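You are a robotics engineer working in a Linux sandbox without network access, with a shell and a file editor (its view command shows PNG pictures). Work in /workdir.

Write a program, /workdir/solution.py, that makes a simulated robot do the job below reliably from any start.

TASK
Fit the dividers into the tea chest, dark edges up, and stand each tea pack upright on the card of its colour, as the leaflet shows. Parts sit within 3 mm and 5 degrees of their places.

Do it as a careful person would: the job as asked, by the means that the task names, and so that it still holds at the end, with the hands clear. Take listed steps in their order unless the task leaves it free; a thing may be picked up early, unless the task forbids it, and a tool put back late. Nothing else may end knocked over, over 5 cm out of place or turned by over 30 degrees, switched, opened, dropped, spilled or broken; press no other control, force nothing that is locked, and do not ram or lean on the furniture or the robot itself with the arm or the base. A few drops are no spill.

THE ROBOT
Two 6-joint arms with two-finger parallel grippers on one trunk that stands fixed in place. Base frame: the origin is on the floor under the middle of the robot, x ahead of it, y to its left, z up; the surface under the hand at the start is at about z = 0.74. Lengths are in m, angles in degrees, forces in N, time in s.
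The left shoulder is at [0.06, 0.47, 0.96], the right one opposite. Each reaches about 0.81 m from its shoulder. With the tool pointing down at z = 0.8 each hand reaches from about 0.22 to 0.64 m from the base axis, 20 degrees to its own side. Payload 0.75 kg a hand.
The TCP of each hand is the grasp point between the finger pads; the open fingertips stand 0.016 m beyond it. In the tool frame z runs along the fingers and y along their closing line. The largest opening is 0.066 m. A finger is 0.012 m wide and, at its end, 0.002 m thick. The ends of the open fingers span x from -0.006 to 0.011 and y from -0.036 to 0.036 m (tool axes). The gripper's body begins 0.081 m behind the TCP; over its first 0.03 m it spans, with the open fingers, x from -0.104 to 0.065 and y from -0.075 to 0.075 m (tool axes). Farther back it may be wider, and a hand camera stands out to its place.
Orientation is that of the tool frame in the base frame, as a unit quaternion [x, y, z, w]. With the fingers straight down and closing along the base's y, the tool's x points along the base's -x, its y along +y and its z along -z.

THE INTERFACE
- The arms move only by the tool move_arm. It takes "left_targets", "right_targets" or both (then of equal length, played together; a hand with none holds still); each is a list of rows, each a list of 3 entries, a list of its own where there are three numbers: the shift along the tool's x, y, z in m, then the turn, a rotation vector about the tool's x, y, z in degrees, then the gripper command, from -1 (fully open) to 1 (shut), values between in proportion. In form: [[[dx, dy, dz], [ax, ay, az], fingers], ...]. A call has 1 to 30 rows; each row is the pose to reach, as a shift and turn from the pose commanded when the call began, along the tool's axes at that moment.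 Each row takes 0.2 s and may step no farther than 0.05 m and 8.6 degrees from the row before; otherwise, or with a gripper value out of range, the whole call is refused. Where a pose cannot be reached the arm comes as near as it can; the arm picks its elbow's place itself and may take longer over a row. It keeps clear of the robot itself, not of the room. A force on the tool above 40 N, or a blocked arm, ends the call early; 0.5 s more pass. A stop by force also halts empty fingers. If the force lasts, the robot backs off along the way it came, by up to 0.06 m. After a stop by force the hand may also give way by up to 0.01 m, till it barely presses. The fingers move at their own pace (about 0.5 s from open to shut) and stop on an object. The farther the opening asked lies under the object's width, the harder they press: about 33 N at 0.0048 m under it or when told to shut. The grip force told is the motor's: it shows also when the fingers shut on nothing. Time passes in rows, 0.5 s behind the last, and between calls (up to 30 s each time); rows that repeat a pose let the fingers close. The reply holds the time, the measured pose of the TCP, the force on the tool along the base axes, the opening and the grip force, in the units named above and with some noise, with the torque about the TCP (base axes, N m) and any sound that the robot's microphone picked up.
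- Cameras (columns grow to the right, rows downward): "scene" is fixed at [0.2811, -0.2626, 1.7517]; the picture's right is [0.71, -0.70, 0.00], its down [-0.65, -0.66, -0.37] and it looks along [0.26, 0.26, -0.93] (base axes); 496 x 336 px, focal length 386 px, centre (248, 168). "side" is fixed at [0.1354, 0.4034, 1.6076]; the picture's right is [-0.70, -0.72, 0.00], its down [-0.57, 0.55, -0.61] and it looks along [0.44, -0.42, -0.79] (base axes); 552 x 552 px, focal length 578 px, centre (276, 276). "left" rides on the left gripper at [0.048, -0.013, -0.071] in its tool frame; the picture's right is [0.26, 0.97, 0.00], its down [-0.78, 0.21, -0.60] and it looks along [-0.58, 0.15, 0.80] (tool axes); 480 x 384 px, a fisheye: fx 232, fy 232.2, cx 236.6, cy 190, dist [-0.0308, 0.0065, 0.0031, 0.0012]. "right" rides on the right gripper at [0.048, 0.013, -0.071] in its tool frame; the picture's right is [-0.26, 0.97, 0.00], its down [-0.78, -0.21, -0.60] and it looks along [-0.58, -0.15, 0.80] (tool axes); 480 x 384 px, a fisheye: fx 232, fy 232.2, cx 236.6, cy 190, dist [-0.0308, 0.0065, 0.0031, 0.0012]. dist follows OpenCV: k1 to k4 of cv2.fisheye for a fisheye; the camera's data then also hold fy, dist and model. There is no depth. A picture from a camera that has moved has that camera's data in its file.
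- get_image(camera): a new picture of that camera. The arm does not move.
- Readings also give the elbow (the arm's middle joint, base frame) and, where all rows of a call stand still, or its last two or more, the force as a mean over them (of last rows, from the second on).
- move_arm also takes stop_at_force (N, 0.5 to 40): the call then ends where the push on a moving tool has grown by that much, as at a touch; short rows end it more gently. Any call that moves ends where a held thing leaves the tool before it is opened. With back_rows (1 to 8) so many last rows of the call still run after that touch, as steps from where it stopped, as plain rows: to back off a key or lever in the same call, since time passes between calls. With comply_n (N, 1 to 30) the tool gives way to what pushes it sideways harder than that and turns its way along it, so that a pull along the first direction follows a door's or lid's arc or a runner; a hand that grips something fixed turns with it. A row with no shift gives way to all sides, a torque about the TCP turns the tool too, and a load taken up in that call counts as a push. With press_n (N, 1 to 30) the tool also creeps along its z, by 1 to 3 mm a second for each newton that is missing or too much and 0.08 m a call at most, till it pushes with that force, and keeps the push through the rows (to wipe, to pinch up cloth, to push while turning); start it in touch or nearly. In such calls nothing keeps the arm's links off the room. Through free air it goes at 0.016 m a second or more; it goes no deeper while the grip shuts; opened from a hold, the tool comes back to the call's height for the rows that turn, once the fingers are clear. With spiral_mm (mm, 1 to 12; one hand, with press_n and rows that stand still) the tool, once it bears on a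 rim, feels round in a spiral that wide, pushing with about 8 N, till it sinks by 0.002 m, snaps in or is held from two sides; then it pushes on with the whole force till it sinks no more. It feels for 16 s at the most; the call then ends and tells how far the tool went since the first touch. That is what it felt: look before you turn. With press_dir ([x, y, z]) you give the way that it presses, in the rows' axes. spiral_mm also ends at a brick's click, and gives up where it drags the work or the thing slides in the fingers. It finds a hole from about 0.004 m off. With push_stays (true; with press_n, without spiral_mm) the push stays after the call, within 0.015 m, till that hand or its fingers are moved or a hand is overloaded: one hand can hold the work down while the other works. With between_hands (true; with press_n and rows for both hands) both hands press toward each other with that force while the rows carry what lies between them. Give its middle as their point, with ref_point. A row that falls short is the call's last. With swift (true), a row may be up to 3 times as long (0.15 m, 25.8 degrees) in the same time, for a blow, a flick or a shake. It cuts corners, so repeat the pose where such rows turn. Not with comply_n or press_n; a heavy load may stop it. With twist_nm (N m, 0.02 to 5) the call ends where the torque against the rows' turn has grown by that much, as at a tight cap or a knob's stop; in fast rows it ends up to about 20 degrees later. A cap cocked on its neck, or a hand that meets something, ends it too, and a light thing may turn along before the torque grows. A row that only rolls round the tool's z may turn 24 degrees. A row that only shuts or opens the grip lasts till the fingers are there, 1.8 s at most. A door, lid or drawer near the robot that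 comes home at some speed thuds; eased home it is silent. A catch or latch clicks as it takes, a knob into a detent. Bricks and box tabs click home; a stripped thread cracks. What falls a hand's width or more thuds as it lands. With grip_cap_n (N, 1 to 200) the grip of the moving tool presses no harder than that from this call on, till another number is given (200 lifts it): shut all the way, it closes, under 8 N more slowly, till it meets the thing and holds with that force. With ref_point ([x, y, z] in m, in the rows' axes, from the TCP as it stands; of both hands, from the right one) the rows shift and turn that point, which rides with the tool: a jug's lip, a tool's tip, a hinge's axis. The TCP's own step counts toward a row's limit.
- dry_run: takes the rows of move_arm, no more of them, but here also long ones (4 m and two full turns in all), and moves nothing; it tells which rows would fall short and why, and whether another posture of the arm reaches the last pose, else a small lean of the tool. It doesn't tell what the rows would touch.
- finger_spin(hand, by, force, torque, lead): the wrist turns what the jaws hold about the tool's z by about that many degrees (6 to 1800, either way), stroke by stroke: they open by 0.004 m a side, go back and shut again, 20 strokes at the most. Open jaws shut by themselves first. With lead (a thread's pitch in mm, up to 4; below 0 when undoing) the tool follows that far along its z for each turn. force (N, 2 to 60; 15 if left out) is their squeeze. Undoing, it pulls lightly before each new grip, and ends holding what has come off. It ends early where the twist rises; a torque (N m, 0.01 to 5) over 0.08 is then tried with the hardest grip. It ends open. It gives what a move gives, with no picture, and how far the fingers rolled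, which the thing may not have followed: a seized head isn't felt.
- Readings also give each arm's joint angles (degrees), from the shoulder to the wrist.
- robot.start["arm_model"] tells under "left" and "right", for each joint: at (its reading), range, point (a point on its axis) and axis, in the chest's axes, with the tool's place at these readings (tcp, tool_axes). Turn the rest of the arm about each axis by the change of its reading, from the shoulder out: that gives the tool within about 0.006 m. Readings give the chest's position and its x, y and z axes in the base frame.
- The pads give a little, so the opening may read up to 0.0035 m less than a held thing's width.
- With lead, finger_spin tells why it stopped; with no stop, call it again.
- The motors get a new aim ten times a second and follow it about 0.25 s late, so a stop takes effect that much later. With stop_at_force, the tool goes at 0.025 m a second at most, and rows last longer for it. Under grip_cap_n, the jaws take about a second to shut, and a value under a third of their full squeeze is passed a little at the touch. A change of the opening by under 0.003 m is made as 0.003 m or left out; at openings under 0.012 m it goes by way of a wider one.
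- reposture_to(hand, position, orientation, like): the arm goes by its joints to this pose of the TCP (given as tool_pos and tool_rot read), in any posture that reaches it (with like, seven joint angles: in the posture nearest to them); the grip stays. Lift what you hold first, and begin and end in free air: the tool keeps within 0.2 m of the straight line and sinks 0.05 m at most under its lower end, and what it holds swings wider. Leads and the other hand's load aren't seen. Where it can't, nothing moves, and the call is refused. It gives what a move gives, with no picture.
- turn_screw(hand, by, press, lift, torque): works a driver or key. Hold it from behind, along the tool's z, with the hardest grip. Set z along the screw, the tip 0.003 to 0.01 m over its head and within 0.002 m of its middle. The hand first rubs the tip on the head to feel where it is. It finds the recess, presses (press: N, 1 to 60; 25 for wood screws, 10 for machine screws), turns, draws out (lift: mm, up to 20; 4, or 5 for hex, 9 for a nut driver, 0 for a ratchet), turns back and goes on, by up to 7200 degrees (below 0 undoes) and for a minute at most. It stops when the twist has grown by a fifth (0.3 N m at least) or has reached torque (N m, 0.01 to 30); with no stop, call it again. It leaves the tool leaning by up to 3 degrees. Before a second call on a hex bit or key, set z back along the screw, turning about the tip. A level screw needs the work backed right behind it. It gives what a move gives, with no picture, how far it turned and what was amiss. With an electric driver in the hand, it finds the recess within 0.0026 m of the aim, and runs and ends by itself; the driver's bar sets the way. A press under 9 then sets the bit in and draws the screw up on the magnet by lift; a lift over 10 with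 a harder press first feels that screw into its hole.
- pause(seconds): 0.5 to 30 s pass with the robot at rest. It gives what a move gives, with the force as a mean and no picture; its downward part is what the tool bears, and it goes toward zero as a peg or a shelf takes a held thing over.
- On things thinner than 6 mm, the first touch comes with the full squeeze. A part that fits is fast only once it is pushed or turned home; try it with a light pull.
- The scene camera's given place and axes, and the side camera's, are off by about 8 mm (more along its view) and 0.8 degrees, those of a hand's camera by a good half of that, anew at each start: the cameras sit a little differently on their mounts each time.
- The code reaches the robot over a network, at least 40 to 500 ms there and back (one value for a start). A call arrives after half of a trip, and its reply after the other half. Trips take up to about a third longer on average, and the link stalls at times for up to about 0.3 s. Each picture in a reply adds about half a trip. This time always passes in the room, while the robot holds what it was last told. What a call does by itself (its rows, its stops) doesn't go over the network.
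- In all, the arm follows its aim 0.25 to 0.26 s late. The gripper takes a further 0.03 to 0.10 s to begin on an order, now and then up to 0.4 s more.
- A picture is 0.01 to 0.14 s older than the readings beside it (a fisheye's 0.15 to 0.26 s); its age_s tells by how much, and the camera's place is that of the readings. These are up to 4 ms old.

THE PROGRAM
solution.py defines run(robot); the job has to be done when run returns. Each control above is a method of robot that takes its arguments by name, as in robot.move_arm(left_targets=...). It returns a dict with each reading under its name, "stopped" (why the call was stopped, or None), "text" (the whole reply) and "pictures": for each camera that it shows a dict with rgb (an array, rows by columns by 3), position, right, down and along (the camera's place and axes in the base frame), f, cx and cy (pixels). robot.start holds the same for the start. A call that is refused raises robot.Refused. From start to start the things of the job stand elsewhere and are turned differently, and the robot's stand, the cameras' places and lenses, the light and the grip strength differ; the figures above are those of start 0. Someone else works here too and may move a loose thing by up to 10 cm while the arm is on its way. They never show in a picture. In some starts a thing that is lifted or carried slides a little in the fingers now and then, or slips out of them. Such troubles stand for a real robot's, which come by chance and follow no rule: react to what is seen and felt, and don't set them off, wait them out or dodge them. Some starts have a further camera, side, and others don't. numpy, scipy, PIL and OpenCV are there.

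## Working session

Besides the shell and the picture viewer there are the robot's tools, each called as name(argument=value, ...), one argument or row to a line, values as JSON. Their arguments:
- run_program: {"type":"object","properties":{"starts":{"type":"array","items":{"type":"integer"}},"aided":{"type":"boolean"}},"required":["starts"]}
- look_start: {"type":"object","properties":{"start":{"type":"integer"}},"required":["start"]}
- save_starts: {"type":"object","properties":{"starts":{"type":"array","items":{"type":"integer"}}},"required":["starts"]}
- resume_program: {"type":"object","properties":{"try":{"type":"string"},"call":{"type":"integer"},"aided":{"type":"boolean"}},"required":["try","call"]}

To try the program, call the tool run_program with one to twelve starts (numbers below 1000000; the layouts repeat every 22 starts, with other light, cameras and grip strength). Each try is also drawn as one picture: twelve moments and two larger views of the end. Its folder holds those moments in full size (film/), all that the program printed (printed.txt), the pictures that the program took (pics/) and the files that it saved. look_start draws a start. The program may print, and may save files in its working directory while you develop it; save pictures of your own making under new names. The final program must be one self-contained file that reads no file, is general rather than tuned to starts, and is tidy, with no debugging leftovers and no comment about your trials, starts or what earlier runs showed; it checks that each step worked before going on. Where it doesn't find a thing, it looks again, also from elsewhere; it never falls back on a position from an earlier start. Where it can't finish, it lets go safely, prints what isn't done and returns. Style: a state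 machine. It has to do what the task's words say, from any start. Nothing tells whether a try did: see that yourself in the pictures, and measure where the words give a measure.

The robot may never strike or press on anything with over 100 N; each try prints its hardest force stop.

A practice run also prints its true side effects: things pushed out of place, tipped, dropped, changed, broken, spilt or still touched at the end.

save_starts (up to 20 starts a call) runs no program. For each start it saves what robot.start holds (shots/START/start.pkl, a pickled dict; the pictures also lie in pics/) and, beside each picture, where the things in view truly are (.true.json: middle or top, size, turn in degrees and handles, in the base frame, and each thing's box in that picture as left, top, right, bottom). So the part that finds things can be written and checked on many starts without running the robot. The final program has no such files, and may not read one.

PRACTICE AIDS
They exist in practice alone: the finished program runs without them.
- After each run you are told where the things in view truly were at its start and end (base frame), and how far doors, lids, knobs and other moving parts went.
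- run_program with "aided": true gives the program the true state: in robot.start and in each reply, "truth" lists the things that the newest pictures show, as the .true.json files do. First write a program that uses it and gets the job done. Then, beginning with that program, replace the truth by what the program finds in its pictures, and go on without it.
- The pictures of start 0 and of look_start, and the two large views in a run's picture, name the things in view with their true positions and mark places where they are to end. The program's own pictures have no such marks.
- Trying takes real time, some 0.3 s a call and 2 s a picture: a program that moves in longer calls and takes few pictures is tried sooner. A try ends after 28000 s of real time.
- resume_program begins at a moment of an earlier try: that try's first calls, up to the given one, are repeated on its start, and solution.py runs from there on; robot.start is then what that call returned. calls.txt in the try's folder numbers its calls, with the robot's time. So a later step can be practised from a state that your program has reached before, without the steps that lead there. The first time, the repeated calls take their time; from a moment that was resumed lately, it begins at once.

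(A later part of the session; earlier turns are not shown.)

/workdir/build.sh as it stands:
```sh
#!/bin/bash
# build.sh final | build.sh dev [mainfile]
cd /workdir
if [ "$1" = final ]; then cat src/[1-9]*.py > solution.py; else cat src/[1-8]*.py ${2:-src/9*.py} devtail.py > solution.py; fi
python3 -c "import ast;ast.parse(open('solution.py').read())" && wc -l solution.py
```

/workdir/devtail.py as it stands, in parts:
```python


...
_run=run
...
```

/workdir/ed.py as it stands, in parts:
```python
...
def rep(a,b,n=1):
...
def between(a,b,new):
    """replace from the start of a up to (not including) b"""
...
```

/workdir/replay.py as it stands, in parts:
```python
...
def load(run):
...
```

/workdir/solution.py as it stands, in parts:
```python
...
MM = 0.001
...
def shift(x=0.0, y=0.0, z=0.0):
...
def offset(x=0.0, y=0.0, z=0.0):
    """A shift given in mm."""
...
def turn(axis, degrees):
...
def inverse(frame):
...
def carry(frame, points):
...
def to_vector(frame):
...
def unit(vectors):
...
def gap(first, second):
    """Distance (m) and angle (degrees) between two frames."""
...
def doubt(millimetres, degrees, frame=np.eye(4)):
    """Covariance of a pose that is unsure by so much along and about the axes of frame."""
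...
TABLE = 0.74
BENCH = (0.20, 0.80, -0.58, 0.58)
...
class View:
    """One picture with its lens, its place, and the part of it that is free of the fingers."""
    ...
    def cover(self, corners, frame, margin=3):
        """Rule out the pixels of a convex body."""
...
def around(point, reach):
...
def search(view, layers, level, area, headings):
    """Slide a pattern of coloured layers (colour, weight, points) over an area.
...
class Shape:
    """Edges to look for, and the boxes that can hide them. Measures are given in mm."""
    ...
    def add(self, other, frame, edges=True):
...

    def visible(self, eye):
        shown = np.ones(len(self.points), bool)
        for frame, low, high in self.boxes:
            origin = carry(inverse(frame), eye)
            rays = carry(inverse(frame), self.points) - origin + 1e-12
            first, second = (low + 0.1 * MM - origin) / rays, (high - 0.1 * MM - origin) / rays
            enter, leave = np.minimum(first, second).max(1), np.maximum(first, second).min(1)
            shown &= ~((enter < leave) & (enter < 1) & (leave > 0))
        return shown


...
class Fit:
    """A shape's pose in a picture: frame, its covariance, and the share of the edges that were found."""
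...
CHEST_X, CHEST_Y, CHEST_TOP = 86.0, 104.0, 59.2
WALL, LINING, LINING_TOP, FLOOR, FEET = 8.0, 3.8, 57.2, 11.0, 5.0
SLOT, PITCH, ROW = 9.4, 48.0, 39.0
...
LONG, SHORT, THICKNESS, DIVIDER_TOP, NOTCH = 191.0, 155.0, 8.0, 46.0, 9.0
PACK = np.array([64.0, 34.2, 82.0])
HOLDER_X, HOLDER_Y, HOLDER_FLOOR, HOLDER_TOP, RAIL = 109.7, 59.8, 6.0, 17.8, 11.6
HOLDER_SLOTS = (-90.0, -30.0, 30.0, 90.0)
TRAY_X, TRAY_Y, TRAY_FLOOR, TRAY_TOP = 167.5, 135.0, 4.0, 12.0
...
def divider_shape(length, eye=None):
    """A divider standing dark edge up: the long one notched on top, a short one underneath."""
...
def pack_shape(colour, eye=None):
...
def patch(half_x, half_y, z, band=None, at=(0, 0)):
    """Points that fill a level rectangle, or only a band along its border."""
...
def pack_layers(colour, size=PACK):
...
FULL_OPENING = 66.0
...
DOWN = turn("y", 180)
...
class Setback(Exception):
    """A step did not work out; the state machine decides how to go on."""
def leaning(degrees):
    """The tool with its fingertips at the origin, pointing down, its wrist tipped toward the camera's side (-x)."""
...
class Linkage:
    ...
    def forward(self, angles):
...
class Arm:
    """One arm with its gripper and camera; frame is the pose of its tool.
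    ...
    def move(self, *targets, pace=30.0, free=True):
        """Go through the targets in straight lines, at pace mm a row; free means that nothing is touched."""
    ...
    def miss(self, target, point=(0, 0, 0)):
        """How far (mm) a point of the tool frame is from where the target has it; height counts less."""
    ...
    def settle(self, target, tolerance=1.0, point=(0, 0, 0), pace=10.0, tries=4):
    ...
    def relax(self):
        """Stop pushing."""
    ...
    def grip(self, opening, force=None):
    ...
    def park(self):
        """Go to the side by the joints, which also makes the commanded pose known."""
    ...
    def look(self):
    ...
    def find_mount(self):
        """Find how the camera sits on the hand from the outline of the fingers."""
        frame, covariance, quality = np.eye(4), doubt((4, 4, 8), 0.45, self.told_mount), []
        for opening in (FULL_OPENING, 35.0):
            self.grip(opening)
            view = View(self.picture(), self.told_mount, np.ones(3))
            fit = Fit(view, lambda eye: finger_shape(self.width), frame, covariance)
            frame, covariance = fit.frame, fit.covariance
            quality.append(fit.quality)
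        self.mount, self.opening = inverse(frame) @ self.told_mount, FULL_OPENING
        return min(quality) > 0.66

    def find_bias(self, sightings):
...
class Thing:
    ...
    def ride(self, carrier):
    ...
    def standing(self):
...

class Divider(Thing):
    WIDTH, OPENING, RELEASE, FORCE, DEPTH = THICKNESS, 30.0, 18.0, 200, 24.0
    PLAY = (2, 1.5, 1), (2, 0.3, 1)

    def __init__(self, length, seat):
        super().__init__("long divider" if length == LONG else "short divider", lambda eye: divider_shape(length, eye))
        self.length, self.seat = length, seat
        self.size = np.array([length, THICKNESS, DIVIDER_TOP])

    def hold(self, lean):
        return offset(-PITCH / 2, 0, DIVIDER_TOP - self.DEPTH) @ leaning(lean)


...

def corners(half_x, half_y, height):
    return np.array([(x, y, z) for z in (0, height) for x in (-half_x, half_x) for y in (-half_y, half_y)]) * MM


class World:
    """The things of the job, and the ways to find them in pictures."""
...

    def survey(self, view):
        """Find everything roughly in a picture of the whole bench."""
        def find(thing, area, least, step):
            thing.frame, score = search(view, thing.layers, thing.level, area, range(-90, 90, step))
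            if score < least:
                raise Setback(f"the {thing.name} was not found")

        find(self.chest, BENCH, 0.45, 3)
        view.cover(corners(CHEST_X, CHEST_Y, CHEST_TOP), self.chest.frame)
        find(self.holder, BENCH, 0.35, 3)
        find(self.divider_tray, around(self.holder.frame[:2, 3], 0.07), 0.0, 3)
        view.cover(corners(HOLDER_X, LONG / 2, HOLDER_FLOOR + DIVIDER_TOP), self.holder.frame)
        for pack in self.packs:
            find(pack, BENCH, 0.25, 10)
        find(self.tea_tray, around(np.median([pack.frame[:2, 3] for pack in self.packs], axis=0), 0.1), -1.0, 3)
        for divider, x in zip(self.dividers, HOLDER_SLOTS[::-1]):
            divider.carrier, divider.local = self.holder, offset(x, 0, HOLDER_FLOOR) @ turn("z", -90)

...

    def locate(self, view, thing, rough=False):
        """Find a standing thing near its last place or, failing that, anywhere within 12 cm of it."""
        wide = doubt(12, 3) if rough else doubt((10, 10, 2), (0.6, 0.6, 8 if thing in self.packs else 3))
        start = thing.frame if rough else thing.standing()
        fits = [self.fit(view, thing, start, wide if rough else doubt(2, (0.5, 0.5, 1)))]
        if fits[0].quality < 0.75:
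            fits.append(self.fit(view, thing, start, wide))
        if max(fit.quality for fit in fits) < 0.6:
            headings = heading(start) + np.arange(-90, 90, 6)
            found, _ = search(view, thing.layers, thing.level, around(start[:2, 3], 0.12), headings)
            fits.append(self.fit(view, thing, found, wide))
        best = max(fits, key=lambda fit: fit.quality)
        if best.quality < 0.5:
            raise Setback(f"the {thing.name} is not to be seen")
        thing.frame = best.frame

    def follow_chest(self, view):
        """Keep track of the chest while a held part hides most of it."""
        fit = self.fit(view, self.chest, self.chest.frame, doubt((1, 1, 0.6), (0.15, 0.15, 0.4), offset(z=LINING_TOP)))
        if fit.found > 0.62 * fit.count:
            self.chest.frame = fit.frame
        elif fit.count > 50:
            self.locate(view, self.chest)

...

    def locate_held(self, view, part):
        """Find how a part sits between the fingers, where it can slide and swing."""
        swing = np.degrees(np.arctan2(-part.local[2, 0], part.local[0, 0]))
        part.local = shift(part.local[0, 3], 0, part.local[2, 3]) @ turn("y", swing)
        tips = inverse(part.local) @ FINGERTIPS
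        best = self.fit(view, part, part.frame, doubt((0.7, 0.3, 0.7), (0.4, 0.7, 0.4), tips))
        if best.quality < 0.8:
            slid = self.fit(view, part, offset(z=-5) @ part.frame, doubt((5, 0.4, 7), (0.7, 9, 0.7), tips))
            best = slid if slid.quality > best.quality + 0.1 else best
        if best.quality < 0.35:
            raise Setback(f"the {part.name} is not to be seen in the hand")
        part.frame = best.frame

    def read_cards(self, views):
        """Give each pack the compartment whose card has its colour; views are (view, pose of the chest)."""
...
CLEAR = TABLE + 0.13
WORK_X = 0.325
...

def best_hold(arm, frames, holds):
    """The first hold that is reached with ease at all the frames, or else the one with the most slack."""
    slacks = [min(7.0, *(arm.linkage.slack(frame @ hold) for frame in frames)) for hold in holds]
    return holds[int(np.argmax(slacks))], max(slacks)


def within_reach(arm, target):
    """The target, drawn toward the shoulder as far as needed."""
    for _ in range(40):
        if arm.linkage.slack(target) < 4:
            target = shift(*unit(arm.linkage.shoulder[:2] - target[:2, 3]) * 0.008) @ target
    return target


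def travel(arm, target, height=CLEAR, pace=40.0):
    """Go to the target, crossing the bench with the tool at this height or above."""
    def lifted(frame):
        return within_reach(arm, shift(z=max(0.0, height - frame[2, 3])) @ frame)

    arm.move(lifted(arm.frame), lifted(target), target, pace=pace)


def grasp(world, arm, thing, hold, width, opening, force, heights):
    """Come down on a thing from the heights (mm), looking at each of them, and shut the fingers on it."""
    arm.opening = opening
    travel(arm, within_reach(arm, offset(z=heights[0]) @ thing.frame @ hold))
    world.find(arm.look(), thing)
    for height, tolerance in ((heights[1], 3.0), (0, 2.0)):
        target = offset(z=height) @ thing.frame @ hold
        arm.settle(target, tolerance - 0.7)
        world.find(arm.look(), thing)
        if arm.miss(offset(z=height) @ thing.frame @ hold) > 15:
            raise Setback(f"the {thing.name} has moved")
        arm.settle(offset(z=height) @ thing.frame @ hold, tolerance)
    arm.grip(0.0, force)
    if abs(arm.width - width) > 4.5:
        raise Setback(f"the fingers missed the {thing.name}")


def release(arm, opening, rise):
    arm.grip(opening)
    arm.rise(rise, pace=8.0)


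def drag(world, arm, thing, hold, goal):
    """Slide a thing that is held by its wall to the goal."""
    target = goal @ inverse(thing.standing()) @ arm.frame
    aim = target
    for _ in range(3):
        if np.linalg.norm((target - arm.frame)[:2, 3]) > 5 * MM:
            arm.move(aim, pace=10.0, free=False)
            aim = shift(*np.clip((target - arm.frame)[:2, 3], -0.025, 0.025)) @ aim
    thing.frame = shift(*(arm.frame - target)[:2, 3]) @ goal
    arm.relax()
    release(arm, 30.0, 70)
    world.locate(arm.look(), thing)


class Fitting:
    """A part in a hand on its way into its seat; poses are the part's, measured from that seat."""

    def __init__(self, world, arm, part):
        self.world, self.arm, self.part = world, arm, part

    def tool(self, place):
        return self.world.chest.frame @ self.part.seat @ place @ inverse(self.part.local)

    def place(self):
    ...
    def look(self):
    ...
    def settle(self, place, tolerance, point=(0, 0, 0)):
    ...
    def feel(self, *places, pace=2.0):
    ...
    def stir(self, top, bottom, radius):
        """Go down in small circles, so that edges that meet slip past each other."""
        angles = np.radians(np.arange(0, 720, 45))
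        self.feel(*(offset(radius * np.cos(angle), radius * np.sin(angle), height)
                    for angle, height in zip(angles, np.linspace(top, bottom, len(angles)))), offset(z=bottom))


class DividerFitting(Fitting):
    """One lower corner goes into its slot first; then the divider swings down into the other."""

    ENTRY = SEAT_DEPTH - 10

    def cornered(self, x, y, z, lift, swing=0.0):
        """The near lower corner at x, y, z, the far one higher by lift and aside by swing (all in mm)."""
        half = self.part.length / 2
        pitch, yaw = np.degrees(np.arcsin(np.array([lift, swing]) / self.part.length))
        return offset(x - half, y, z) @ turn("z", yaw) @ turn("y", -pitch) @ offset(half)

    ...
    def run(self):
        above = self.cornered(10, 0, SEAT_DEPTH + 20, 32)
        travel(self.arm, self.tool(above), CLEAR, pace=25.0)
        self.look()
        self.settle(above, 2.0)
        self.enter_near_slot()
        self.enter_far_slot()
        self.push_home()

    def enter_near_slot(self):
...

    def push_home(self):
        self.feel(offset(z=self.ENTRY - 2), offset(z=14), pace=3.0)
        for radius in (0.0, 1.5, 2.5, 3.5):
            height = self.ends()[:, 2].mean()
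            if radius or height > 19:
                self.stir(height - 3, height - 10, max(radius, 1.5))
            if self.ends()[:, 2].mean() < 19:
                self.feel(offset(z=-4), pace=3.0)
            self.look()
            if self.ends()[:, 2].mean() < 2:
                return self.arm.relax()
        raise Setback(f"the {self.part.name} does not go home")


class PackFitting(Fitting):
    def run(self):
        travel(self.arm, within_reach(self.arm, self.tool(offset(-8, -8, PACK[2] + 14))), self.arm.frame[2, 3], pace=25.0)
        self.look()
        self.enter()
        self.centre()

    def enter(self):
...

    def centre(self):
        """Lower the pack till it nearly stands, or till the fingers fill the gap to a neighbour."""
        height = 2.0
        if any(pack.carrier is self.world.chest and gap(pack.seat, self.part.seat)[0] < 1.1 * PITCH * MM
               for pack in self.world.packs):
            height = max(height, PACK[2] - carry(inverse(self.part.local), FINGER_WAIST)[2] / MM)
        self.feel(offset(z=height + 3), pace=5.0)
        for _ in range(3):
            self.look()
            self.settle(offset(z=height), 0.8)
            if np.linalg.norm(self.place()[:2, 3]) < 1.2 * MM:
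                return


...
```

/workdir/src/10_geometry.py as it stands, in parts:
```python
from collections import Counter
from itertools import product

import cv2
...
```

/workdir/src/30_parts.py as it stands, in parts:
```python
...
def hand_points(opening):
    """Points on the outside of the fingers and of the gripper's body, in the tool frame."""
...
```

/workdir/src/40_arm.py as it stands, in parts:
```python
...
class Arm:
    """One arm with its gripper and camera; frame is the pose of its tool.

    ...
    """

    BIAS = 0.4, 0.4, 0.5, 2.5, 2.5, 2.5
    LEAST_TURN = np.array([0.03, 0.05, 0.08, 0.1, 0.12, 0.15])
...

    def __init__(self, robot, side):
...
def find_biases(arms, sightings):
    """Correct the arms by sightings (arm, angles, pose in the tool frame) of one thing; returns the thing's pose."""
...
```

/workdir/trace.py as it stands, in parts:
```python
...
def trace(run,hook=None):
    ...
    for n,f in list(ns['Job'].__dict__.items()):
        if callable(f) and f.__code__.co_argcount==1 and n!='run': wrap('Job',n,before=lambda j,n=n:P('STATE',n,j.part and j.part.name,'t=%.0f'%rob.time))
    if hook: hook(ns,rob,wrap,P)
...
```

View /workdir/start0/pics/000_scene.png

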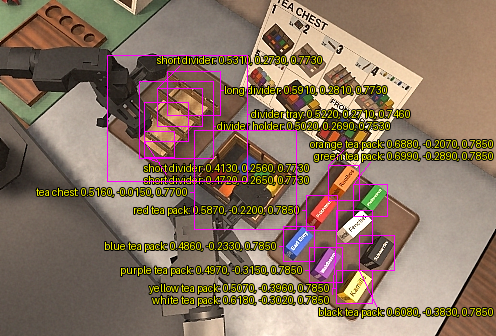

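View /workdir/start0/pics/000_side.png

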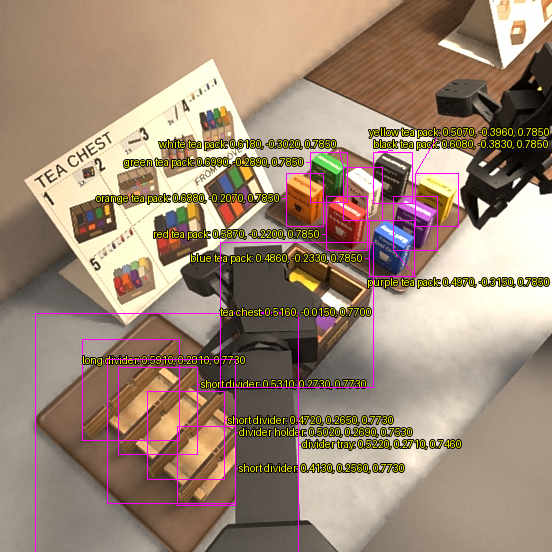

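```bash
cd /workdir && ls runs/018_start0; cat lib.py | head -60; for r in 017_start1 017_start2 017_start5 018_start0 018_start3 018_start4 018_start6 018_start8; do echo $r; grep -h "tea chest" runs/$r/*.txt | head -3 | cut -c1-200; grep -A12 "STATE return_chest" runs/$r/trace.txt | grep -E "move|FEEL" | sed -n 3,4p | sed 's/  */ /g'; done
```

```text
calls.txt
film
film.png
log.pkl
pics
printed.txt
solution.py
trace.txt
# dev: load the sources into one namespace
import glob as _g, pickle, sys, time, json
for _f in sorted(_g.glob('/workdir/src/[1-8]*.py')): exec(compile(open(_f).read(),_f,'exec'))
from mont import mont
np.set_printoptions(suppress=True,linewidth=200,precision=2)
def fmt(T):
    x=to_vector(T); return f"{(x[:3]*1000).round(1)} {np.degrees(x[3:]).round(2)}"
def canvas(view,scale=2,gamma=0.8,mask=True):
    im=(255*(np.clip(view.rgb[:,:,::-1],0,255)/255.)**gamma).astype(np.uint8)
    im=cv2.resize(im,None,fx=scale,fy=scale,interpolation=cv2.INTER_CUBIC)
    if mask:
        cs,_=cv2.findContours(cv2.resize(view.free,None,fx=scale,fy=scale,interpolation=cv2.INTER_NEAREST),cv2.RETR_LIST,cv2.CHAIN_APPROX_NONE); cv2.drawContours(im,cs,-1,(255,128,0),1)
    return im
def drawfit(im,fit,scale=2):
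    if not hasattr(fit,'steps'): return im
    s=fit.steps; o,t=s.nearest(1.2)
    for p,ok in zip(s.spots,t>0.2): cv2.circle(im,tuple(np.round(((p+.5)*scale-.5)*16).astype(int)),int(10*scale),(0,255,0) if ok else (0,0,255),-1,cv2.LINE_AA,4)
    return im
def drawbox(im,view,T,size,scale=2,col=(0,255,0)):
    x,y,z=np.array(size)*(.5,.5,1)*MM; c=np.array([(-x,-y,z),(x,-y,z),(x,y,z),(-x,y,z),(-x,-y,z)])
    P=np.vstack([np.linspace(a,b,10) for a,b in zip(c,c[1:])])
    cv2.polylines(im,[np.round(((view.pixels(P,T)+.5)*scale-.5)*16).astype(np.int32)],False,col,1,cv2.LINE_AA,4); return im
def tpose(t,z): return shift(*t['centre'][:2],z)@turn('z',t['yaw']+90)
def loadlog(run):
    L=pickle.load(open(_g.glob(f'/workdir/runs/{run}/log.pkl')[0],'rb'))
    for n,kw,rep in L:
        if isinstance(rep,dict):
            for d in rep['pictures'].values(): d['rgb']=cv2.imdecode(d['rgb'],1)
    return L
017_start1
 412 move l [228. -25. 827.] err [ 0.2 -0.7 -0.8] [-0.1 0.1 0. ] w=66.1 F=[-1.1, 0.7, 1.6]
 413 move l [227. -25. 802.] err [ 0.1 -1.3 -0.1] [-0.1 0.2 0.3] w=66.1 F=[0.1, 0.0, 0.5]
017_start2
 408 move r [229. -28. 801.] err [ 0.5 -0.5 -0.3] [ 0.2 -0.1 -0.2] w=66.1 F=[-0.2, 0.6, 1.3]
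 409 FEEL r [394. -56. 800.] err [-15.8 9.1 -3.3] [0.2 0.8 1.7] w=66.1 F=[-7.3, -0.8, 2.1]
017_start5
 459 move r [226. -27. 801.] err [0.4 0.6 1.4] [ 0.1 -0. -0.1] w=66.0 F=[1.1, 0.1, 1.2]
 460 FEEL r [409. -42. 800.] err [-12.7 7.9 -3.2] [0. 0.7 0.8] w=66.0 F=[-7.9, -3.1, 0.7]
018_start0
 381 move r [226. -25. 827.] err [0.7 1.3 0.6] [ 0.2 0. -0. ] w=66.1 F=[1.5, 2.5, -1.0]
 382 move r [226. -25. 802.] err [0.3 0.2 0. ] [-0. -0. -0.] w=66.1 F=[-0.1, 0.6, 0.2]
018_start3
 365 move r [228. -23. 803.] err [-0.6 0.8 0.9] [ 0.2 -0.1 0.1] w=66.0 F=[0.6, 0.4, 0.6]
 366 FEEL r [419. -57. 800.] err [-9.7 5.3 -2.7] [-0.2 0.5 1.2] w=66.0 F=[-4.9, -3.4, 0.0]
018_start4
 387 move r [229. -27. 800.] err [1. 0.7 0.7] [ 0.2 -0.3 -0.1] w=66.1 F=[0.5, 0.3, 0.8]
 388 FEEL r [423. -26. 800.] err [-11.6 7.1 -3.5] [-0. 0.7 0.7] w=66.1 F=[-6.3, -3.6, 0.7]
018_start6
 387 move r [225. -24. 801.] err [0.2 1.2 0.5] [ 0.3 -0.1 0.2] w=66.0 F=[0.2, -0.2, 0.8]
 388 FEEL r [417. -49. 800.] err [-12.2 8.7 -2.4] [0.1 0.6 1.3] w=66.0 F=[-6.4, -0.6, 0.2]
018_start8
 361 move l [230. -47. 828.] err [-1.9 0.9 -1.6] [0.3 0.1 0. ] w=65.9 F=[-0.2, 3.8, 0.7]
 362 move l [230. -47. 803.] err [-0.1 -1.8 2. ] [-0.4 0.1 -0. ] w=65.9 F=[-0.4, -0.1, 0.9]
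```

```bash
cd /workdir && cat > t_home.py <<'E'
import pickle,sys,numpy as np
for run in sys.argv[1:]:
    L=pickle.load(open(f'runs/{run}/log.pkl','rb')); S=[]
    for n,kw,r in L:
        T=isinstance(r,dict) and r.get('truth')
        for t in T or []:
            if t['name']=='tea chest':
                s=(*t['centre'][:2],round(t['yaw']+90))
                if not S or abs(np.subtract(s,S[-1])[:2]).max()>.01: S.append(s)
    print(run,S)
E
python3 t_home.py 017_start1 017_start2 017_start5 018_start0 018_start3 018_start4 018_start6 018_start8; for r in 017_start1 018_start0 018_start8; do grep -A16 "STATE return_chest" runs/$r/trace.txt | grep -E "FEEL|fit" | sed 's/  */ /g'; done
```

```text
017_start1 [(0.503, 0.006, -2), (0.325, -0.022, 4), (0.314, -0.024, 4), (0.475, -0.019, -2)]
017_start2 [(0.494, -0.077, -9), (0.345, -0.024, 2), (0.493, -0.031, -8)]
017_start5 [(0.502, -0.045, -6), (0.341, -0.031, 1), (0.505, -0.033, -5)]
018_start0 [(0.516, -0.015, 7), (0.321, -0.017, 3), (0.494, 0.003, 9)]
018_start3 [(0.518, -0.027, 13), (0.332, -0.015, 3), (0.321, -0.014, 2), (0.494, 0.009, 14)]
018_start4 [(0.522, -0.01, 9), (0.335, -0.029, 1), (0.517, -0.015, 8)]
018_start6 [(0.506, -0.044, -5), (0.333, -0.023, 2), (0.506, -0.017, -1)]
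018_start8 [(0.493, 0.007, -2), (0.324, -0.028, 3), (0.469, -0.026, 0)]
 411 fit chest q=0.24 n=301 d= [ 2.9 -0.8 1.7] [ 0.05 -0.31 0.67]
 411 fit chest q=0.56 n=245 d= [10.2 5.9 -0.5] [-0.62 0.81 0. ]
 411 fit chest q=0.46 n=196 d= [ -8.3 -10.4 -0.9] [-0.6 -0.38 7.13]
 414 FEEL l [402. 13. 800.] err [-14.2 -8.7 -3.1] [-0.1 0.9 -1.3] w=66.1 F=[-7.2, 2.2, 1.0]
 415 FEEL l [358. 4. 877.] err [-0.3 0.6 -2.9] [ 0.1 -0. 0.3] w=66.1 F=[-0.3, -0.4, -1.4]
 379 fit chest q=0.91 n=124 d= [-1.4 0. -0.4] [0.26 0.77 0.17]
 383 FEEL r [422. -30. 800.] err [-12.3 5.5 -4.3] [-0.7 0.4 1.6] w=66.1 F=[-6.1, -3.3, 0.8]
 384 FEEL r [379. -24. 876.] err [-0.7 -1.4 -2.2] [-0.3 0.3 -0.1] w=66.1 F=[0.1, 0.4, -1.6]
 360 fit chest q=0.19 n=123 d= [-4.1 -3.4 -2.8] [ 0.06 -0.49 0.43]
 360 fit chest q=0.62 n=119 d= [11.9 -5.4 0.4] [-0.01 0.7 1.74]
 363 FEEL l [396. 3. 800.] err [-14.8 -8.9 -3.9] [-0.4 0.6 -1.2] w=65.9 F=[-4.9, 0.6, -0.3]
 364 FEEL l [351. -6. 876.] err [-0.8 -0.4 -0.2] [ 0. 0.2 -0.2] w=65.9 F=[0.5, 0.1, -1.0]
```

View /workdir/runs/018_start0/film.png

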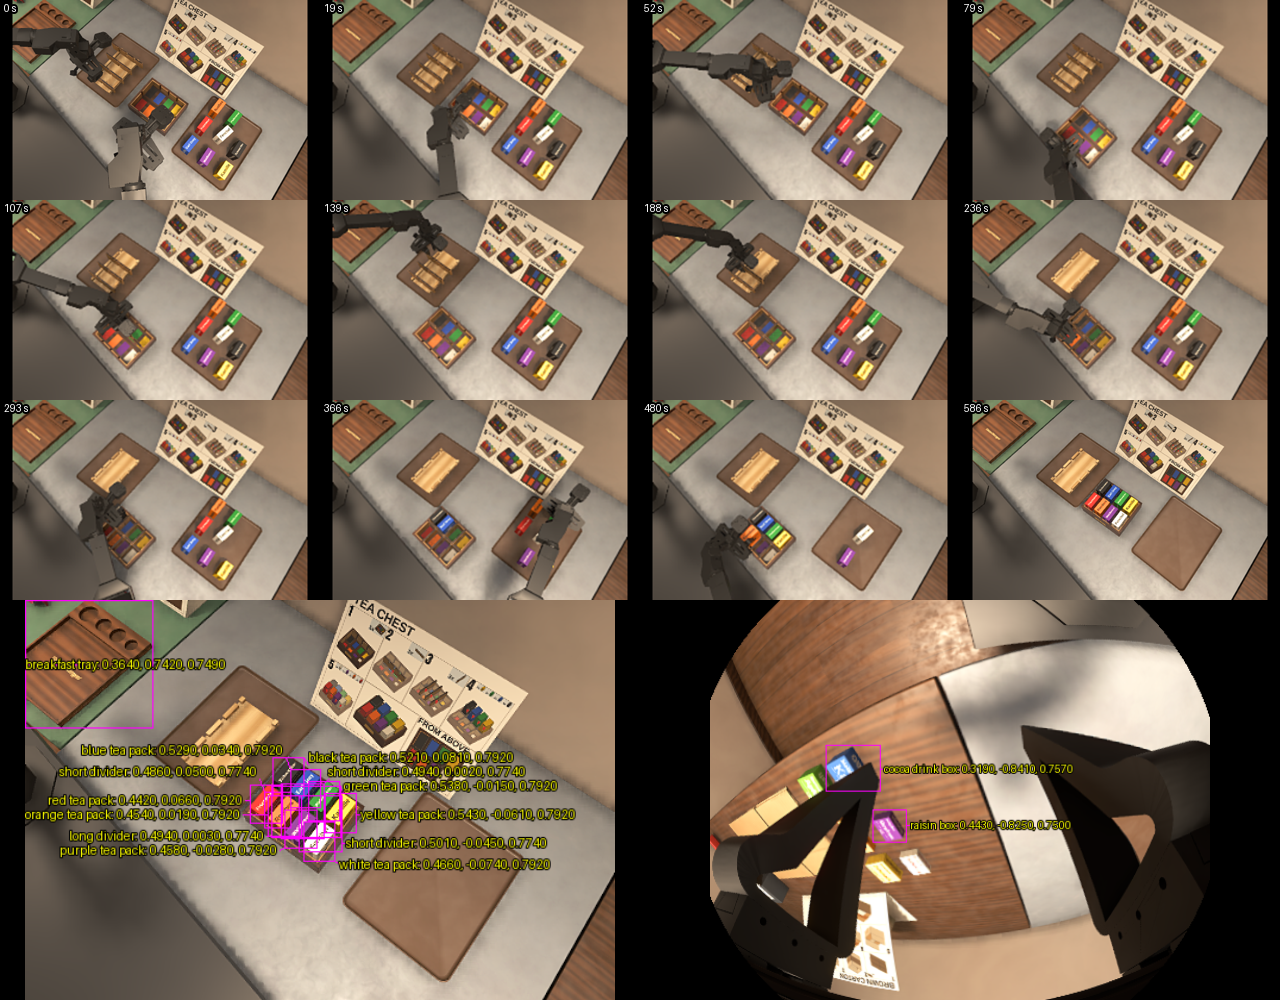

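```bash
cd /workdir && cat > src/90_job.py <<'E'


# ---------------------------------------------------------------- the job

def clearance(chest, tray):
    """The gap (mm) between the chest and a tray at these poses."""
    border = carry(inverse(tray) @ chest, patch(CHEST_X + 1, CHEST_Y + 1, 0, 2))[:, :2] / MM
    beyond = abs(border) - (TRAY_X - 20, TRAY_Y - 20)
    return (np.linalg.norm(np.maximum(beyond, 0), axis=1) + np.minimum(beyond.max(1), 0)).min() - 20


class Job:
    """The state machine: each state does one step, checks it, and returns the next state."""

    TRIES = 4

    def __init__(self, robot):
        self.robot, self.world = robot, World()
        self.left, self.right = Arm(robot, "left"), Arm(robot, "right")
        self.arm, self.part, self.rim = None, None, None
        self.homes, self.failures, self.adjustments = {}, Counter(), Counter()
        self.agenda = [self.survey, self.bring_tray, self.bring_chest, self.fit_dividers, self.return_tray,
                       self.fit_packs, self.inspect, self.return_chest, self.finish]

    def run(self):
        state = self.agenda[0]
        while state is not None:
            try:
                state = state()
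            except (Setback, self.robot.Refused) as setback:
                print(f"{state.__name__}: {setback}")
                state = self.after_setback(state)

    def step_done(self):
        self.agenda.pop(0)
        self.part = None
        return self.agenda[0]

    def after_setback(self, state):
        self.failures[state, self.part] += 1
        if state in (self.give_up, self.finish):
            return self.report
        return self.back_off if self.failures[state, self.part] < self.TRIES else self.give_up

    def use(self, arm):
        if self.arm not in (arm, None):
            lift_clear(self.arm, CLEAR + 0.06, 30.0)
            self.arm.park()
        self.arm = arm
        return arm

    def view(self, frame, x, y, z, yaw, lean):
        """Look with the hand in use from this place near the frame; y and yaw count toward that arm's side."""
        arm = self.arm
        arm.opening = FULL_OPENING
        place = offset(x, arm.sign * y, z) @ turn("z", -arm.sign * yaw) @ leaning(lean)
        travel(arm, within_reach(arm, frame @ place))
        return arm.look()

    # ------------------------------------------------------------ getting ready

    def survey(self):
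        """Find things roughly; each new attempt looks with another camera."""
        if self.arm is None:
            self.left.park()
            self.right.park()
        self.use(None)
        cameras = [camera for camera in ("scene", "side", "right") if camera in self.robot.start["pictures"]]
        camera = cameras[self.failures[self.survey, None] % len(cameras)]
        if camera == "right":
            self.use(self.right)
            view = self.view(shift(np.mean(BENCH[:2]), 0, TABLE), -100, 80, 380, 10, 0)
        else:
            view = View(self.robot.get_image(camera=camera)["pictures"][camera])
        self.world.survey(view)
        return self.calibrate

    def calibrate(self):
        """Measure both arms against the chest, read its cards, and look at each tray from above."""
        world, views, sightings, overviews = self.world, [], [], []
        rough = world.chest.frame
        for arm, things in (self.right, [*world.packs, world.tea_tray]), (self.left, [world.holder, world.divider_tray]):
            travel(self.use(arm), shift(0.33, arm.sign * 0.25, 0.92) @ turn("z", -arm.sign * 60) @ DOWN)
            arm.find_mount()
            for place in (-160, 20, 120, 0, 5), (-150, 180, 150, 55, 0), (-70, 70, 220, 40, 15), (-20, 120, 140, 90, 10):
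                view = self.view(world.chest.standing(), *place)
                world.locate(view, world.chest, rough=True)
                sightings.append((arm, arm.angles, inverse(arm.frame) @ world.chest.frame))
                views.append((view, world.chest.frame))
            overviews.append((arm, self.view(things[-1].standing(), -40, 0, 240, 0, 0), arm.angles - arm.bias, things))
        world.read_cards(views)
        world.chest.frame = find_biases((self.left, self.right), sightings)
        for arm, view, angles, things in overviews:
            view.place = arm.linkage.forward(angles + arm.bias)[0] @ arm.mount
            for thing in things:
                thing.frame = shift(*(world.chest.frame - rough)[:2, 3]) @ thing.frame
            for thing in things:
                with suppress(Setback):
                    world.locate(view, thing)
        return self.step_done()

    def slide(self, thing, hold, width, goal):
        grasp(self.world, self.arm, thing, hold, width, width + 21, 200, (75, 28))
        drag(self.world, self.arm, thing, goal)
        if gap(thing.standing(), goal)[0] > 0.03:
            raise Setback(f"the {thing.name} did not slide all the way")

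    def bring_tray(self):
        """Draw the dividers' tray closer if the long divider is out of reach."""
        world, holder, long = self.world, self.world.holder, self.world.dividers[0]
        tool = offset(z=70) @ long.frame @ long.hold(5)
        pull = (within_reach(self.left, tool) - tool)[:2, 3]
        world.divider_tray.frame, holder.frame = world.divider_tray.standing(), holder.standing()
        world.divider_tray.ride(holder)
        if pull.any():
            self.rim = (world.divider_tray.local @ offset(2 - TRAY_X, 0, TRAY_FLOOR + 1)
                        @ turn("y", -8) @ turn("z", -90) @ leaning(0))
            self.homes.setdefault(holder, holder.standing())
            self.use(self.left)
            self.slide(holder, self.rim, 4.0, shift(*(pull + 0.02 * unit(pull))) @ holder.standing())
        return self.step_done()

    def bring_chest(self):
        """Draw the chest to where both hands reach all of it."""
        world, chest = self.world, self.world.chest

        def merit(frame):
            slack = min(self.left.linkage.slack(frame @ offset(-PITCH / 2, -PITCH, 40) @ leaning(20)),
                        self.right.linkage.slack(frame @ offset(ROW, 1.5 * PITCH, 140) @ leaning(25)))
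            return slack + min(0, *(clearance(frame, tray.frame) - 15 for tray in (world.tea_tray, world.divider_tray)))

        self.homes.setdefault(chest, chest.standing())
        goal = max((shift(WORK_X, y, TABLE) @ turn("z", 3) for y in np.arange(-0.08, 0.08, 0.005)), key=merit)
        arm = self.use(self.left if chest.frame[1, 3] > 0 else self.right)
        wall = (offset((WALL + LINING) / 2 - CHEST_X, arm.sign * 13, CHEST_TOP - 18)
                @ turn("y", -8) @ turn("z", -90 * arm.sign))
        hold = max((wall @ leaning(lean) for lean in (5, 15, 25, 35)),
                   key=lambda hold: ease(arm, chest.frame @ hold, goal @ hold))
        self.slide(chest, hold, WALL + LINING, goal)
        return self.step_done()

    # ------------------------------------------------------------ the parts

    def next_of(self, parts):
        self.part = next((part for part in parts if not part.checked), None)
        if self.part is None:
            return self.step_done()
        return self.check_part if self.part.carrier is self.world.chest else self.pick_part

    def fit_dividers(self):
        return self.next_of(self.world.dividers)

    def fit_packs(self):
        return self.next_of(self.world.packs)

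    def pick_part(self):
        world, part = self.world, self.part
        arm = self.use(self.left if part in world.dividers else self.right)
        pick(world, arm, part)
        return self.fit_part

    def fit_part(self):
        fitting = (DividerFitting if self.part in self.world.dividers else PackFitting)(self.world, self.arm, self.part)
        fitting.run()
        fitting.let_go()
        return self.check_part

    def check_part(self):
        part, arm = self.part, self.arm
        arm.grip(FULL_OPENING)
        self.world.find(arm.look(), part)
        print(part.name, to_vector(inverse(part.seat) @ part.local)[:3].round(4) / MM)  # DEV
        if part.error() > (part.TOLERANCE if self.adjustments[part] < 3 else 3.0):
            return self.adjust_part
        part.checked = True
        if part in self.world.dividers:
            part.local = part.seat
        return self.agenda[0]

    def adjust_part(self):
        """Take a part that is in the chest by its top, and centre it or push it home."""
        world, arm, part = self.world, self.arm, self.part
        self.adjustments[part] += 1
        if self.adjustments[part] > 6:
            raise Setback(f"the {part.name} stays {part.error():.1f} mm off")
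        fitting = (DividerFitting if part in world.dividers else PackFitting)(world, arm, part)
        fitting.take_again()
        fitting.finish()
        fitting.let_go()
        return self.check_part

    def inspect(self):
        """Look whether a pack was nudged while its neighbours went in."""
        world = self.world
        self.use(self.right)
        for side in (1, -1):
            view = self.view(world.chest.standing(), -25, -side * 70, 135, -15, 15)
            for pack in world.packs:
                if side * pack.seat[1, 3] > 0:
                    self.part = pack
                    world.find(view, pack)
                    print("inspect", pack.colour, to_vector(inverse(pack.seat) @ pack.local)[:3].round(4) / MM)  # DEV
                    if pack.error() > pack.TOLERANCE + 0.5 and self.adjustments[pack] < 3:
                        return self.adjust_part
        return self.step_done()

    # ------------------------------------------------------------ setbacks

    def back_off(self):
        """Get the hand clear, and pick the job up where it stands."""
        arm, part = self.arm, self.part
        if arm is None:
            return self.agenda[0]
        if part is not None and part.carrier is arm and arm.width > part.WIDTH - 5:
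            arm.relax()
            lift_clear(arm, TABLE + (part.size[2] + 85) * MM)
            return self.fit_part
        if part is not None:
            part.ride(None)
        arm.relax()
        arm.grip(max(arm.opening, arm.width + 8))
        lift_clear(arm)
        return self.agenda[0] if part is None else self.seek_part

    def seek_part(self):
        """Look for the part from three sides, around the place where it was last."""
        world, part = self.world, self.part
        spot = shift(*part.frame[:2, 3], TABLE)
        views = [self.view(spot, *place) for place in ((-60, -50, 190, 0, 10), (-20, 100, 190, 70, 5), (-10, 0, 240, 30, -5))]
        world.seek(views, part)
        return self.agenda[0]

    def give_up(self):
        """Put down what is held and go on to tidying up."""
        arm, part = self.arm, self.part
        self.agenda = [step for step in self.agenda[1:] if step in (self.return_tray, self.return_chest, self.finish)]
        self.part = None
        if arm is not None:
            if part is not None and part.carrier is arm and arm.width > part.WIDTH - 5:
                put_down(arm, part, part.origin)
            arm.grip(max(arm.opening, arm.width + 8))
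            lift_clear(arm)
        return self.agenda[0]

    # ------------------------------------------------------------ tidying up

    def return_tray(self):
        holder = self.world.holder
        if holder in self.homes:
            self.use(self.left)
            self.slide(holder, self.rim, 4.0, self.homes[holder])
            del self.homes[holder]
        return self.step_done()

    def return_chest(self):
        chest = self.world.chest
        for _ in range(3 if chest in self.homes else 0):
            home = self.homes[chest]
            self.use(self.left if home[1, 3] > -0.01 else self.right)
            self.world.locate(self.view(chest.standing(), -CHEST_X - 20, 0, 140, 0, 15), chest)
            if gap(chest.standing(), home)[0] < 0.025:
                del self.homes[chest]
                break
            push(self.arm, chest, home)
        return self.step_done()

    def finish(self):
        self.use(None)
        return self.report

    def report(self):
        for part in self.world.dividers + self.world.packs:
            if not part.checked:
                print(f"Not done: the {part.name} is not in its place.")
        for thing in self.homes:
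            print(f"Not done: the {thing.name} is not back where it stood.")


def run(robot):
    Job(robot).run()
E
cat > e1.py <<'E'
from ed import *
rep("from collections import Counter\n","from collections import Counter\nfrom contextlib import suppress\n")
rep("BIAS = 0.4, 0.4, 0.5,","BIAS = 1.2, 0.4, 0.5,")
rep('''        self.mount, self.opening = inverse(frame) @ self.told_mount, FULL_OPENING
        return min(quality) > 0.66
''','''        if min(quality) < 0.6:
            raise Setback(f"the {self.side} fingers are not to be seen")
        self.mount = inverse(frame) @ self.told_mount
''')
rep('''    def visible(self, eye):
        shown''','''    def distance(self, points):
        """Roughly how far each point is from the boxes; inside, it is below zero."""
        least = np.inf
        for frame, low, high in self.boxes:
            local = carry(inverse(frame), points)
            least = np.minimum(least, np.maximum(low - local, local - high).max(-1))
        return least

    def visible(self, eye):
        shown''')
between("class Divider(Thing):","def corners(",'''class Part(Thing):
    """A thing that goes into the chest; seat is its place there, origin where it was picked up."""

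    seat, origin, checked = None, None, False

    def error(self):
        """How far (mm) it is from its seat."""
        return np.linalg.norm(carry(self.local, self.marks) - carry(self.seat, self.marks), axis=1).max() / MM


class Divider(Part):
    WIDTH, OPENING, RELEASE, FORCE, DEPTH, LIFT, TOLERANCE = THICKNESS, 30.0, 18.0, 200, 24.0, 72.0, 2.6
    LEANS, PLAY = (5, 10, 15, 20, 25), ((1.5, 1.5, 1), (2, 0.3, 1))

    def __init__(self, length, seat):
        super().__init__("long divider" if length == LONG else "short divider", lambda eye: divider_shape(length, eye))
        self.length, self.seat = length, seat
        self.size = np.array([length, THICKNESS, DIVIDER_TOP])
        self.marks = self.size * [(-0.4, 0, 0.5), (0.4, 0, 0.5)] * MM

    def hold(self, lean, depth=DEPTH):
        return offset(-PITCH / 2, 0, DIVIDER_TOP - depth) @ leaning(lean)


class Pack(Part):
    WIDTH, OPENING, RELEASE, FORCE, DEPTH, LIFT, TOLERANCE = PACK[1], 54.0, 39.0, 10, 25.0, 110.0, 1.8
    LEANS, PLAY = range(10, 46, 4), ((2, 2, 0.3), (0.3, 0.3, 2))

    def __init__(self, colour):
        super().__init__(f"{colour} pack", lambda eye: pack_shape(colour, eye), pack_layers(colour), TRAY_FLOOR)
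        self.colour, self.size, self.marks = colour, PACK, PACK * [(0, 0, 0.5)] * MM

    def hold(self, lean, depth=DEPTH):
        return offset(0.5 * depth * np.tan(np.radians(lean)), 0, PACK[2] - depth) @ leaning(lean)


''')
between("    def survey(self, view):","    def locate(self, view",'''    def things(self):
        return [self.chest, self.holder, self.divider_tray, self.tea_tray, *self.dividers, *self.packs]

    def surroundings(self, thing, frame):
        """The solid of the other things near a frame, measured from that frame."""
        shape = Shape()
        for other in self.things():
            if thing not in (other, other.carrier) and gap(frame, other.frame)[0] < 0.25:
                shape.add(other.solid, inverse(frame) @ other.frame, edges=False)
        return shape

    def room(self, thing, tool, opening):
        """The gap (mm) between a hand that takes the thing and everything else."""
        points = hand_points(opening)
        return min(np.min(self.surroundings(thing, tool).distance(points)), carry(tool, points)[:, 2].min() - TABLE) / MM

    def survey(self, view):
        """Find everything roughly in a picture of the whole bench."""
        def find(thing, area, least, step):
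            frame, score = search(view, thing.layers, thing.level, area, range(-90, 90, step))
            if score > least:
                thing.frame = frame
            elif thing.frame is None:
                raise Setback(f"the {thing.name} was not found")

        find(self.chest, BENCH, 0.45, 3)
        view.cover(corners(CHEST_X, CHEST_Y, CHEST_TOP), self.chest.frame)
        find(self.holder, BENCH, 0.35, 3)
        find(self.divider_tray, around(self.holder.frame[:2, 3], 0.07), 0.0, 3)
        view.cover(corners(HOLDER_X, LONG / 2, HOLDER_FLOOR + DIVIDER_TOP), self.holder.frame)
        for pack in self.packs:
            find(pack, BENCH, 0.25, 10)
        find(self.tea_tray, around(np.median([pack.frame[:2, 3] for pack in self.packs], axis=0), 0.1), -1.0, 3)
        for divider, x in zip(self.dividers, HOLDER_SLOTS[::-1]):
            divider.carrier, divider.local = self.holder, offset(x, 0, HOLDER_FLOOR) @ turn("z", -90)

    def fit(self, view, thing, frame, covariance, loaded=True):
        """Fit a thing's outline; with loaded, the edges of the parts that it carries count too."""
        def outline(eye):
            shape = thing.shape(eye).add(self.surroundings(thing, frame), np.eye(4))
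            for part in self.dividers + self.packs:
                if part.carrier is thing:
                    seen = part.shape(carry(inverse(part.local), eye)) if part in self.packs else part.solid
                    shape.add(seen, part.local, loaded)
            return shape

        return Fit(view, outline, frame, covariance)

''')
rep("fit = self.fit(view, self.chest, self.chest.frame, doubt((1, 1, 0.6), (0.15, 0.15, 0.4), offset(z=LINING_TOP)))",
 "covariance = doubt((1, 1, 0.6), (0.15, 0.15, 0.4), offset(z=LINING_TOP))\n        fit = self.fit(view, self.chest, self.chest.frame, covariance, loaded=False)")
rep('''    def locate_held(self''','''    def seek(self, views, part):
        places = [(None, part.origin if part.origin is not None else part.frame), (self.chest, self.chest.frame @ part.seat)]
        for carrier, frame in places:
            fits = [self.fit(view, part, frame, doubt((5, 3, 1), 2)) for view in views]
            if np.mean([fit.quality for fit in fits]) > 0.65:
                part.frame = fits[-1].frame
                return part.ride(carrier or (self.holder if part in self.dividers else None))
        raise Setback(f"the {part.name} was not found")

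    def locate_held(self''')
between("def best_hold(","def within_reach(",'''def ease(arm, *targets):
    """The least slack of the joints at these poses; more than a few degrees is worth nothing."""
    return min(7.0, *map(arm.linkage.slack, targets))


''')
between("def travel(","def grasp(",'''def lifted(arm, frame, height):
    return within_reach(arm, shift(z=max(0.0, height - frame[2, 3])) @ frame)


def lift_clear(arm, height=CLEAR, pace=12.0):
    arm.move(lifted(arm, arm.frame, height), pace=pace)


def travel(arm, target, height=CLEAR, pace=40.0):
    """Go to the target, crossing the bench with the tool at this height or above."""
    arm.move(lifted(arm, arm.frame, height), lifted(arm, target, height), target, pace=pace)


''')
between("def grasp(","def release(",'''def hover(world, arm, thing, hold, height):
    """Go above a thing and find it from there."""
    travel(arm, within_reach(arm, offset(z=height) @ thing.frame @ hold), CLEAR - 0.01)
    world.find(arm.look(), thing)


def descend(world, arm, thing, hold, width, force, height):
    """Come down on a thing, looking at the height (mm) and at the bottom, and shut the fingers on it."""
    for level, tolerance in (offset(z=height), 3.0), (np.eye(4), 2.0):
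        arm.settle(level @ thing.frame @ hold, tolerance - 0.7)
        world.find(arm.look(), thing)
        if arm.miss(level @ thing.frame @ hold) > 15:
            raise Setback(f"the {thing.name} has moved")
        arm.settle(level @ thing.frame @ hold, tolerance)
    arm.grip(0.0, force)
    if abs(arm.width - width) > 4.5:
        raise Setback(f"the fingers missed the {thing.name}")


def grasp(world, arm, thing, hold, width, opening, force, heights):
    arm.opening = opening
    hover(world, arm, thing, hold, heights[0])
    descend(world, arm, thing, hold, width, force, heights[1])


def choose_hold(world, arm, part):
    """The best way to hold an upright part, which is the same from either end."""
    def merit(choice):
        frame, hold = choice
        targets = [offset(z=height) @ place @ hold for place in (frame, world.chest.frame @ part.seat) for height in (0, 55)]
        return ease(arm, *targets) + 3 * min(0.0, world.room(part, frame @ hold, part.OPENING) - 1)

    part.frame, hold = max(product([part.frame, part.frame @ turn("z", 180)], map(part.hold, part.LEANS)), key=merit)
    return hold


def pick(world, arm, part):
    """Take an upright part and lift it clear of its neighbours."""
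    arm.opening = part.OPENING
    for _ in range(3):
        hold = choose_hold(world, arm, part)
        expected = part.frame
        hover(world, arm, part, hold, part.DEPTH + 55)
        if np.less(gap(expected, part.frame), (0.012, 12)).all():
            break
    descend(world, arm, part, hold, part.WIDTH, part.FORCE, part.DEPTH + 12)
    part.origin = part.frame
    part.ride(arm)
    arm.move(offset(z=25) @ arm.frame, within_reach(arm, offset(z=part.LIFT) @ arm.frame), pace=12.0)


def put_down(arm, part, frame):
    target = frame @ inverse(part.local)
    travel(arm, within_reach(arm, offset(z=50) @ target), CLEAR + 0.05, pace=25.0)
    arm.settle(offset(z=15) @ target)
    arm.move(target, pace=4.0, free=False)
    part.ride(None)
    release(arm, arm.width + 12, 60)


''')
rep("def drag(world, arm, thing, hold, goal):","def drag(world, arm, thing, goal):")
rep('''class Fitting:
''','''def push(arm, chest, home):
    """Push the chest home with both fingertips. It runs the way that it points, so it is steered."""
    start = chest.standing()
    way = carry(inverse(home), start[:3, 3])
    bearing = np.clip(np.degrees(np.arctan2(-way[1], max(-0.9 * way[0], 0.02))), -20, 20)
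    fingers = offset(-CHEST_X - 3, 0, 45)
    arm.settle(within_reach(arm, start @ offset(-10, 0, 25) @ fingers @ leaning(20)), 3)
    arm.move(within_reach(arm, start @ offset(-10) @ fingers @ leaning(20)), pace=8.0)
    path = [home @ shift(*share * way) @ turn("z", bearing) @ offset(10) @ fingers @ leaning(lean)
            for share, lean in ((0.8, 23), (0.0, 35))]
    arm.move(*(within_reach(arm, target) for target in path), pace=8.0, free=False)
    chest.frame = arm.frame @ inverse(fingers @ leaning(35))
    arm.move(offset(-10) @ arm.frame, offset(-30, 0, 80) @ arm.frame, pace=10.0, free=False)


class Fitting:
''')
rep('''                    for angle, height in zip(angles, np.linspace(top, bottom, len(angles)))), offset(z=bottom))
''','''                    for angle, height in zip(angles, np.linspace(top, bottom, len(angles)))), offset(z=bottom))

    def let_go(self):
        self.part.carrier, self.part.local = self.world.chest, self.part.seat
        release(self.arm, self.part.RELEASE, 60)

    def take_again(self):
        arm, part = self.arm, self.part
        hold = max((part.hold(lean, 16.0) for lean in part.LEANS),
                   key=lambda hold: ease(arm, part.frame @ hold, offset(z=60) @ part.frame @ hold))
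        grasp(self.world, arm, part, hold, part.WIDTH, part.RELEASE + 3, part.FORCE, (55, 22))
        part.ride(arm)
''')
rep("        self.push_home()\n","        self.feel(offset(z=self.ENTRY - 2), offset(z=14), pace=3.0)\n        self.finish()\n")
rep("    def push_home(self):\n        self.feel(offset(z=self.ENTRY - 2), offset(z=14), pace=3.0)\n",'    def finish(self):\n        """Push the divider home, stirring where it catches on another."""\n')
rep("        self.centre()\n","        self.finish()\n"); rep("def centre(self)","def finish(self)")
E
python3 e1.py && sed -i 's|if \[ "$1" = final \]; then cat src/\[1-9\]\*.py > solution.py;|if [ "$1" = final ]; then cat src/[1-9]*.py \| grep -v "# DEV" > solution.py;|' build.sh && sed -i "s/wrap('Arm','find_bias'.*/wrap(None,'find_biases',after=lambda r,arms,*a:P('   bias',[a.bias for a in arms]))/; s/and n!='run'/and n not in('run','step_done')/" trace.py && ./build.sh dev && python3 -m pyflakes solution.py 2>&1 | head
```

```text
1523 solution.py
python3.13: No module named pyflakes
```

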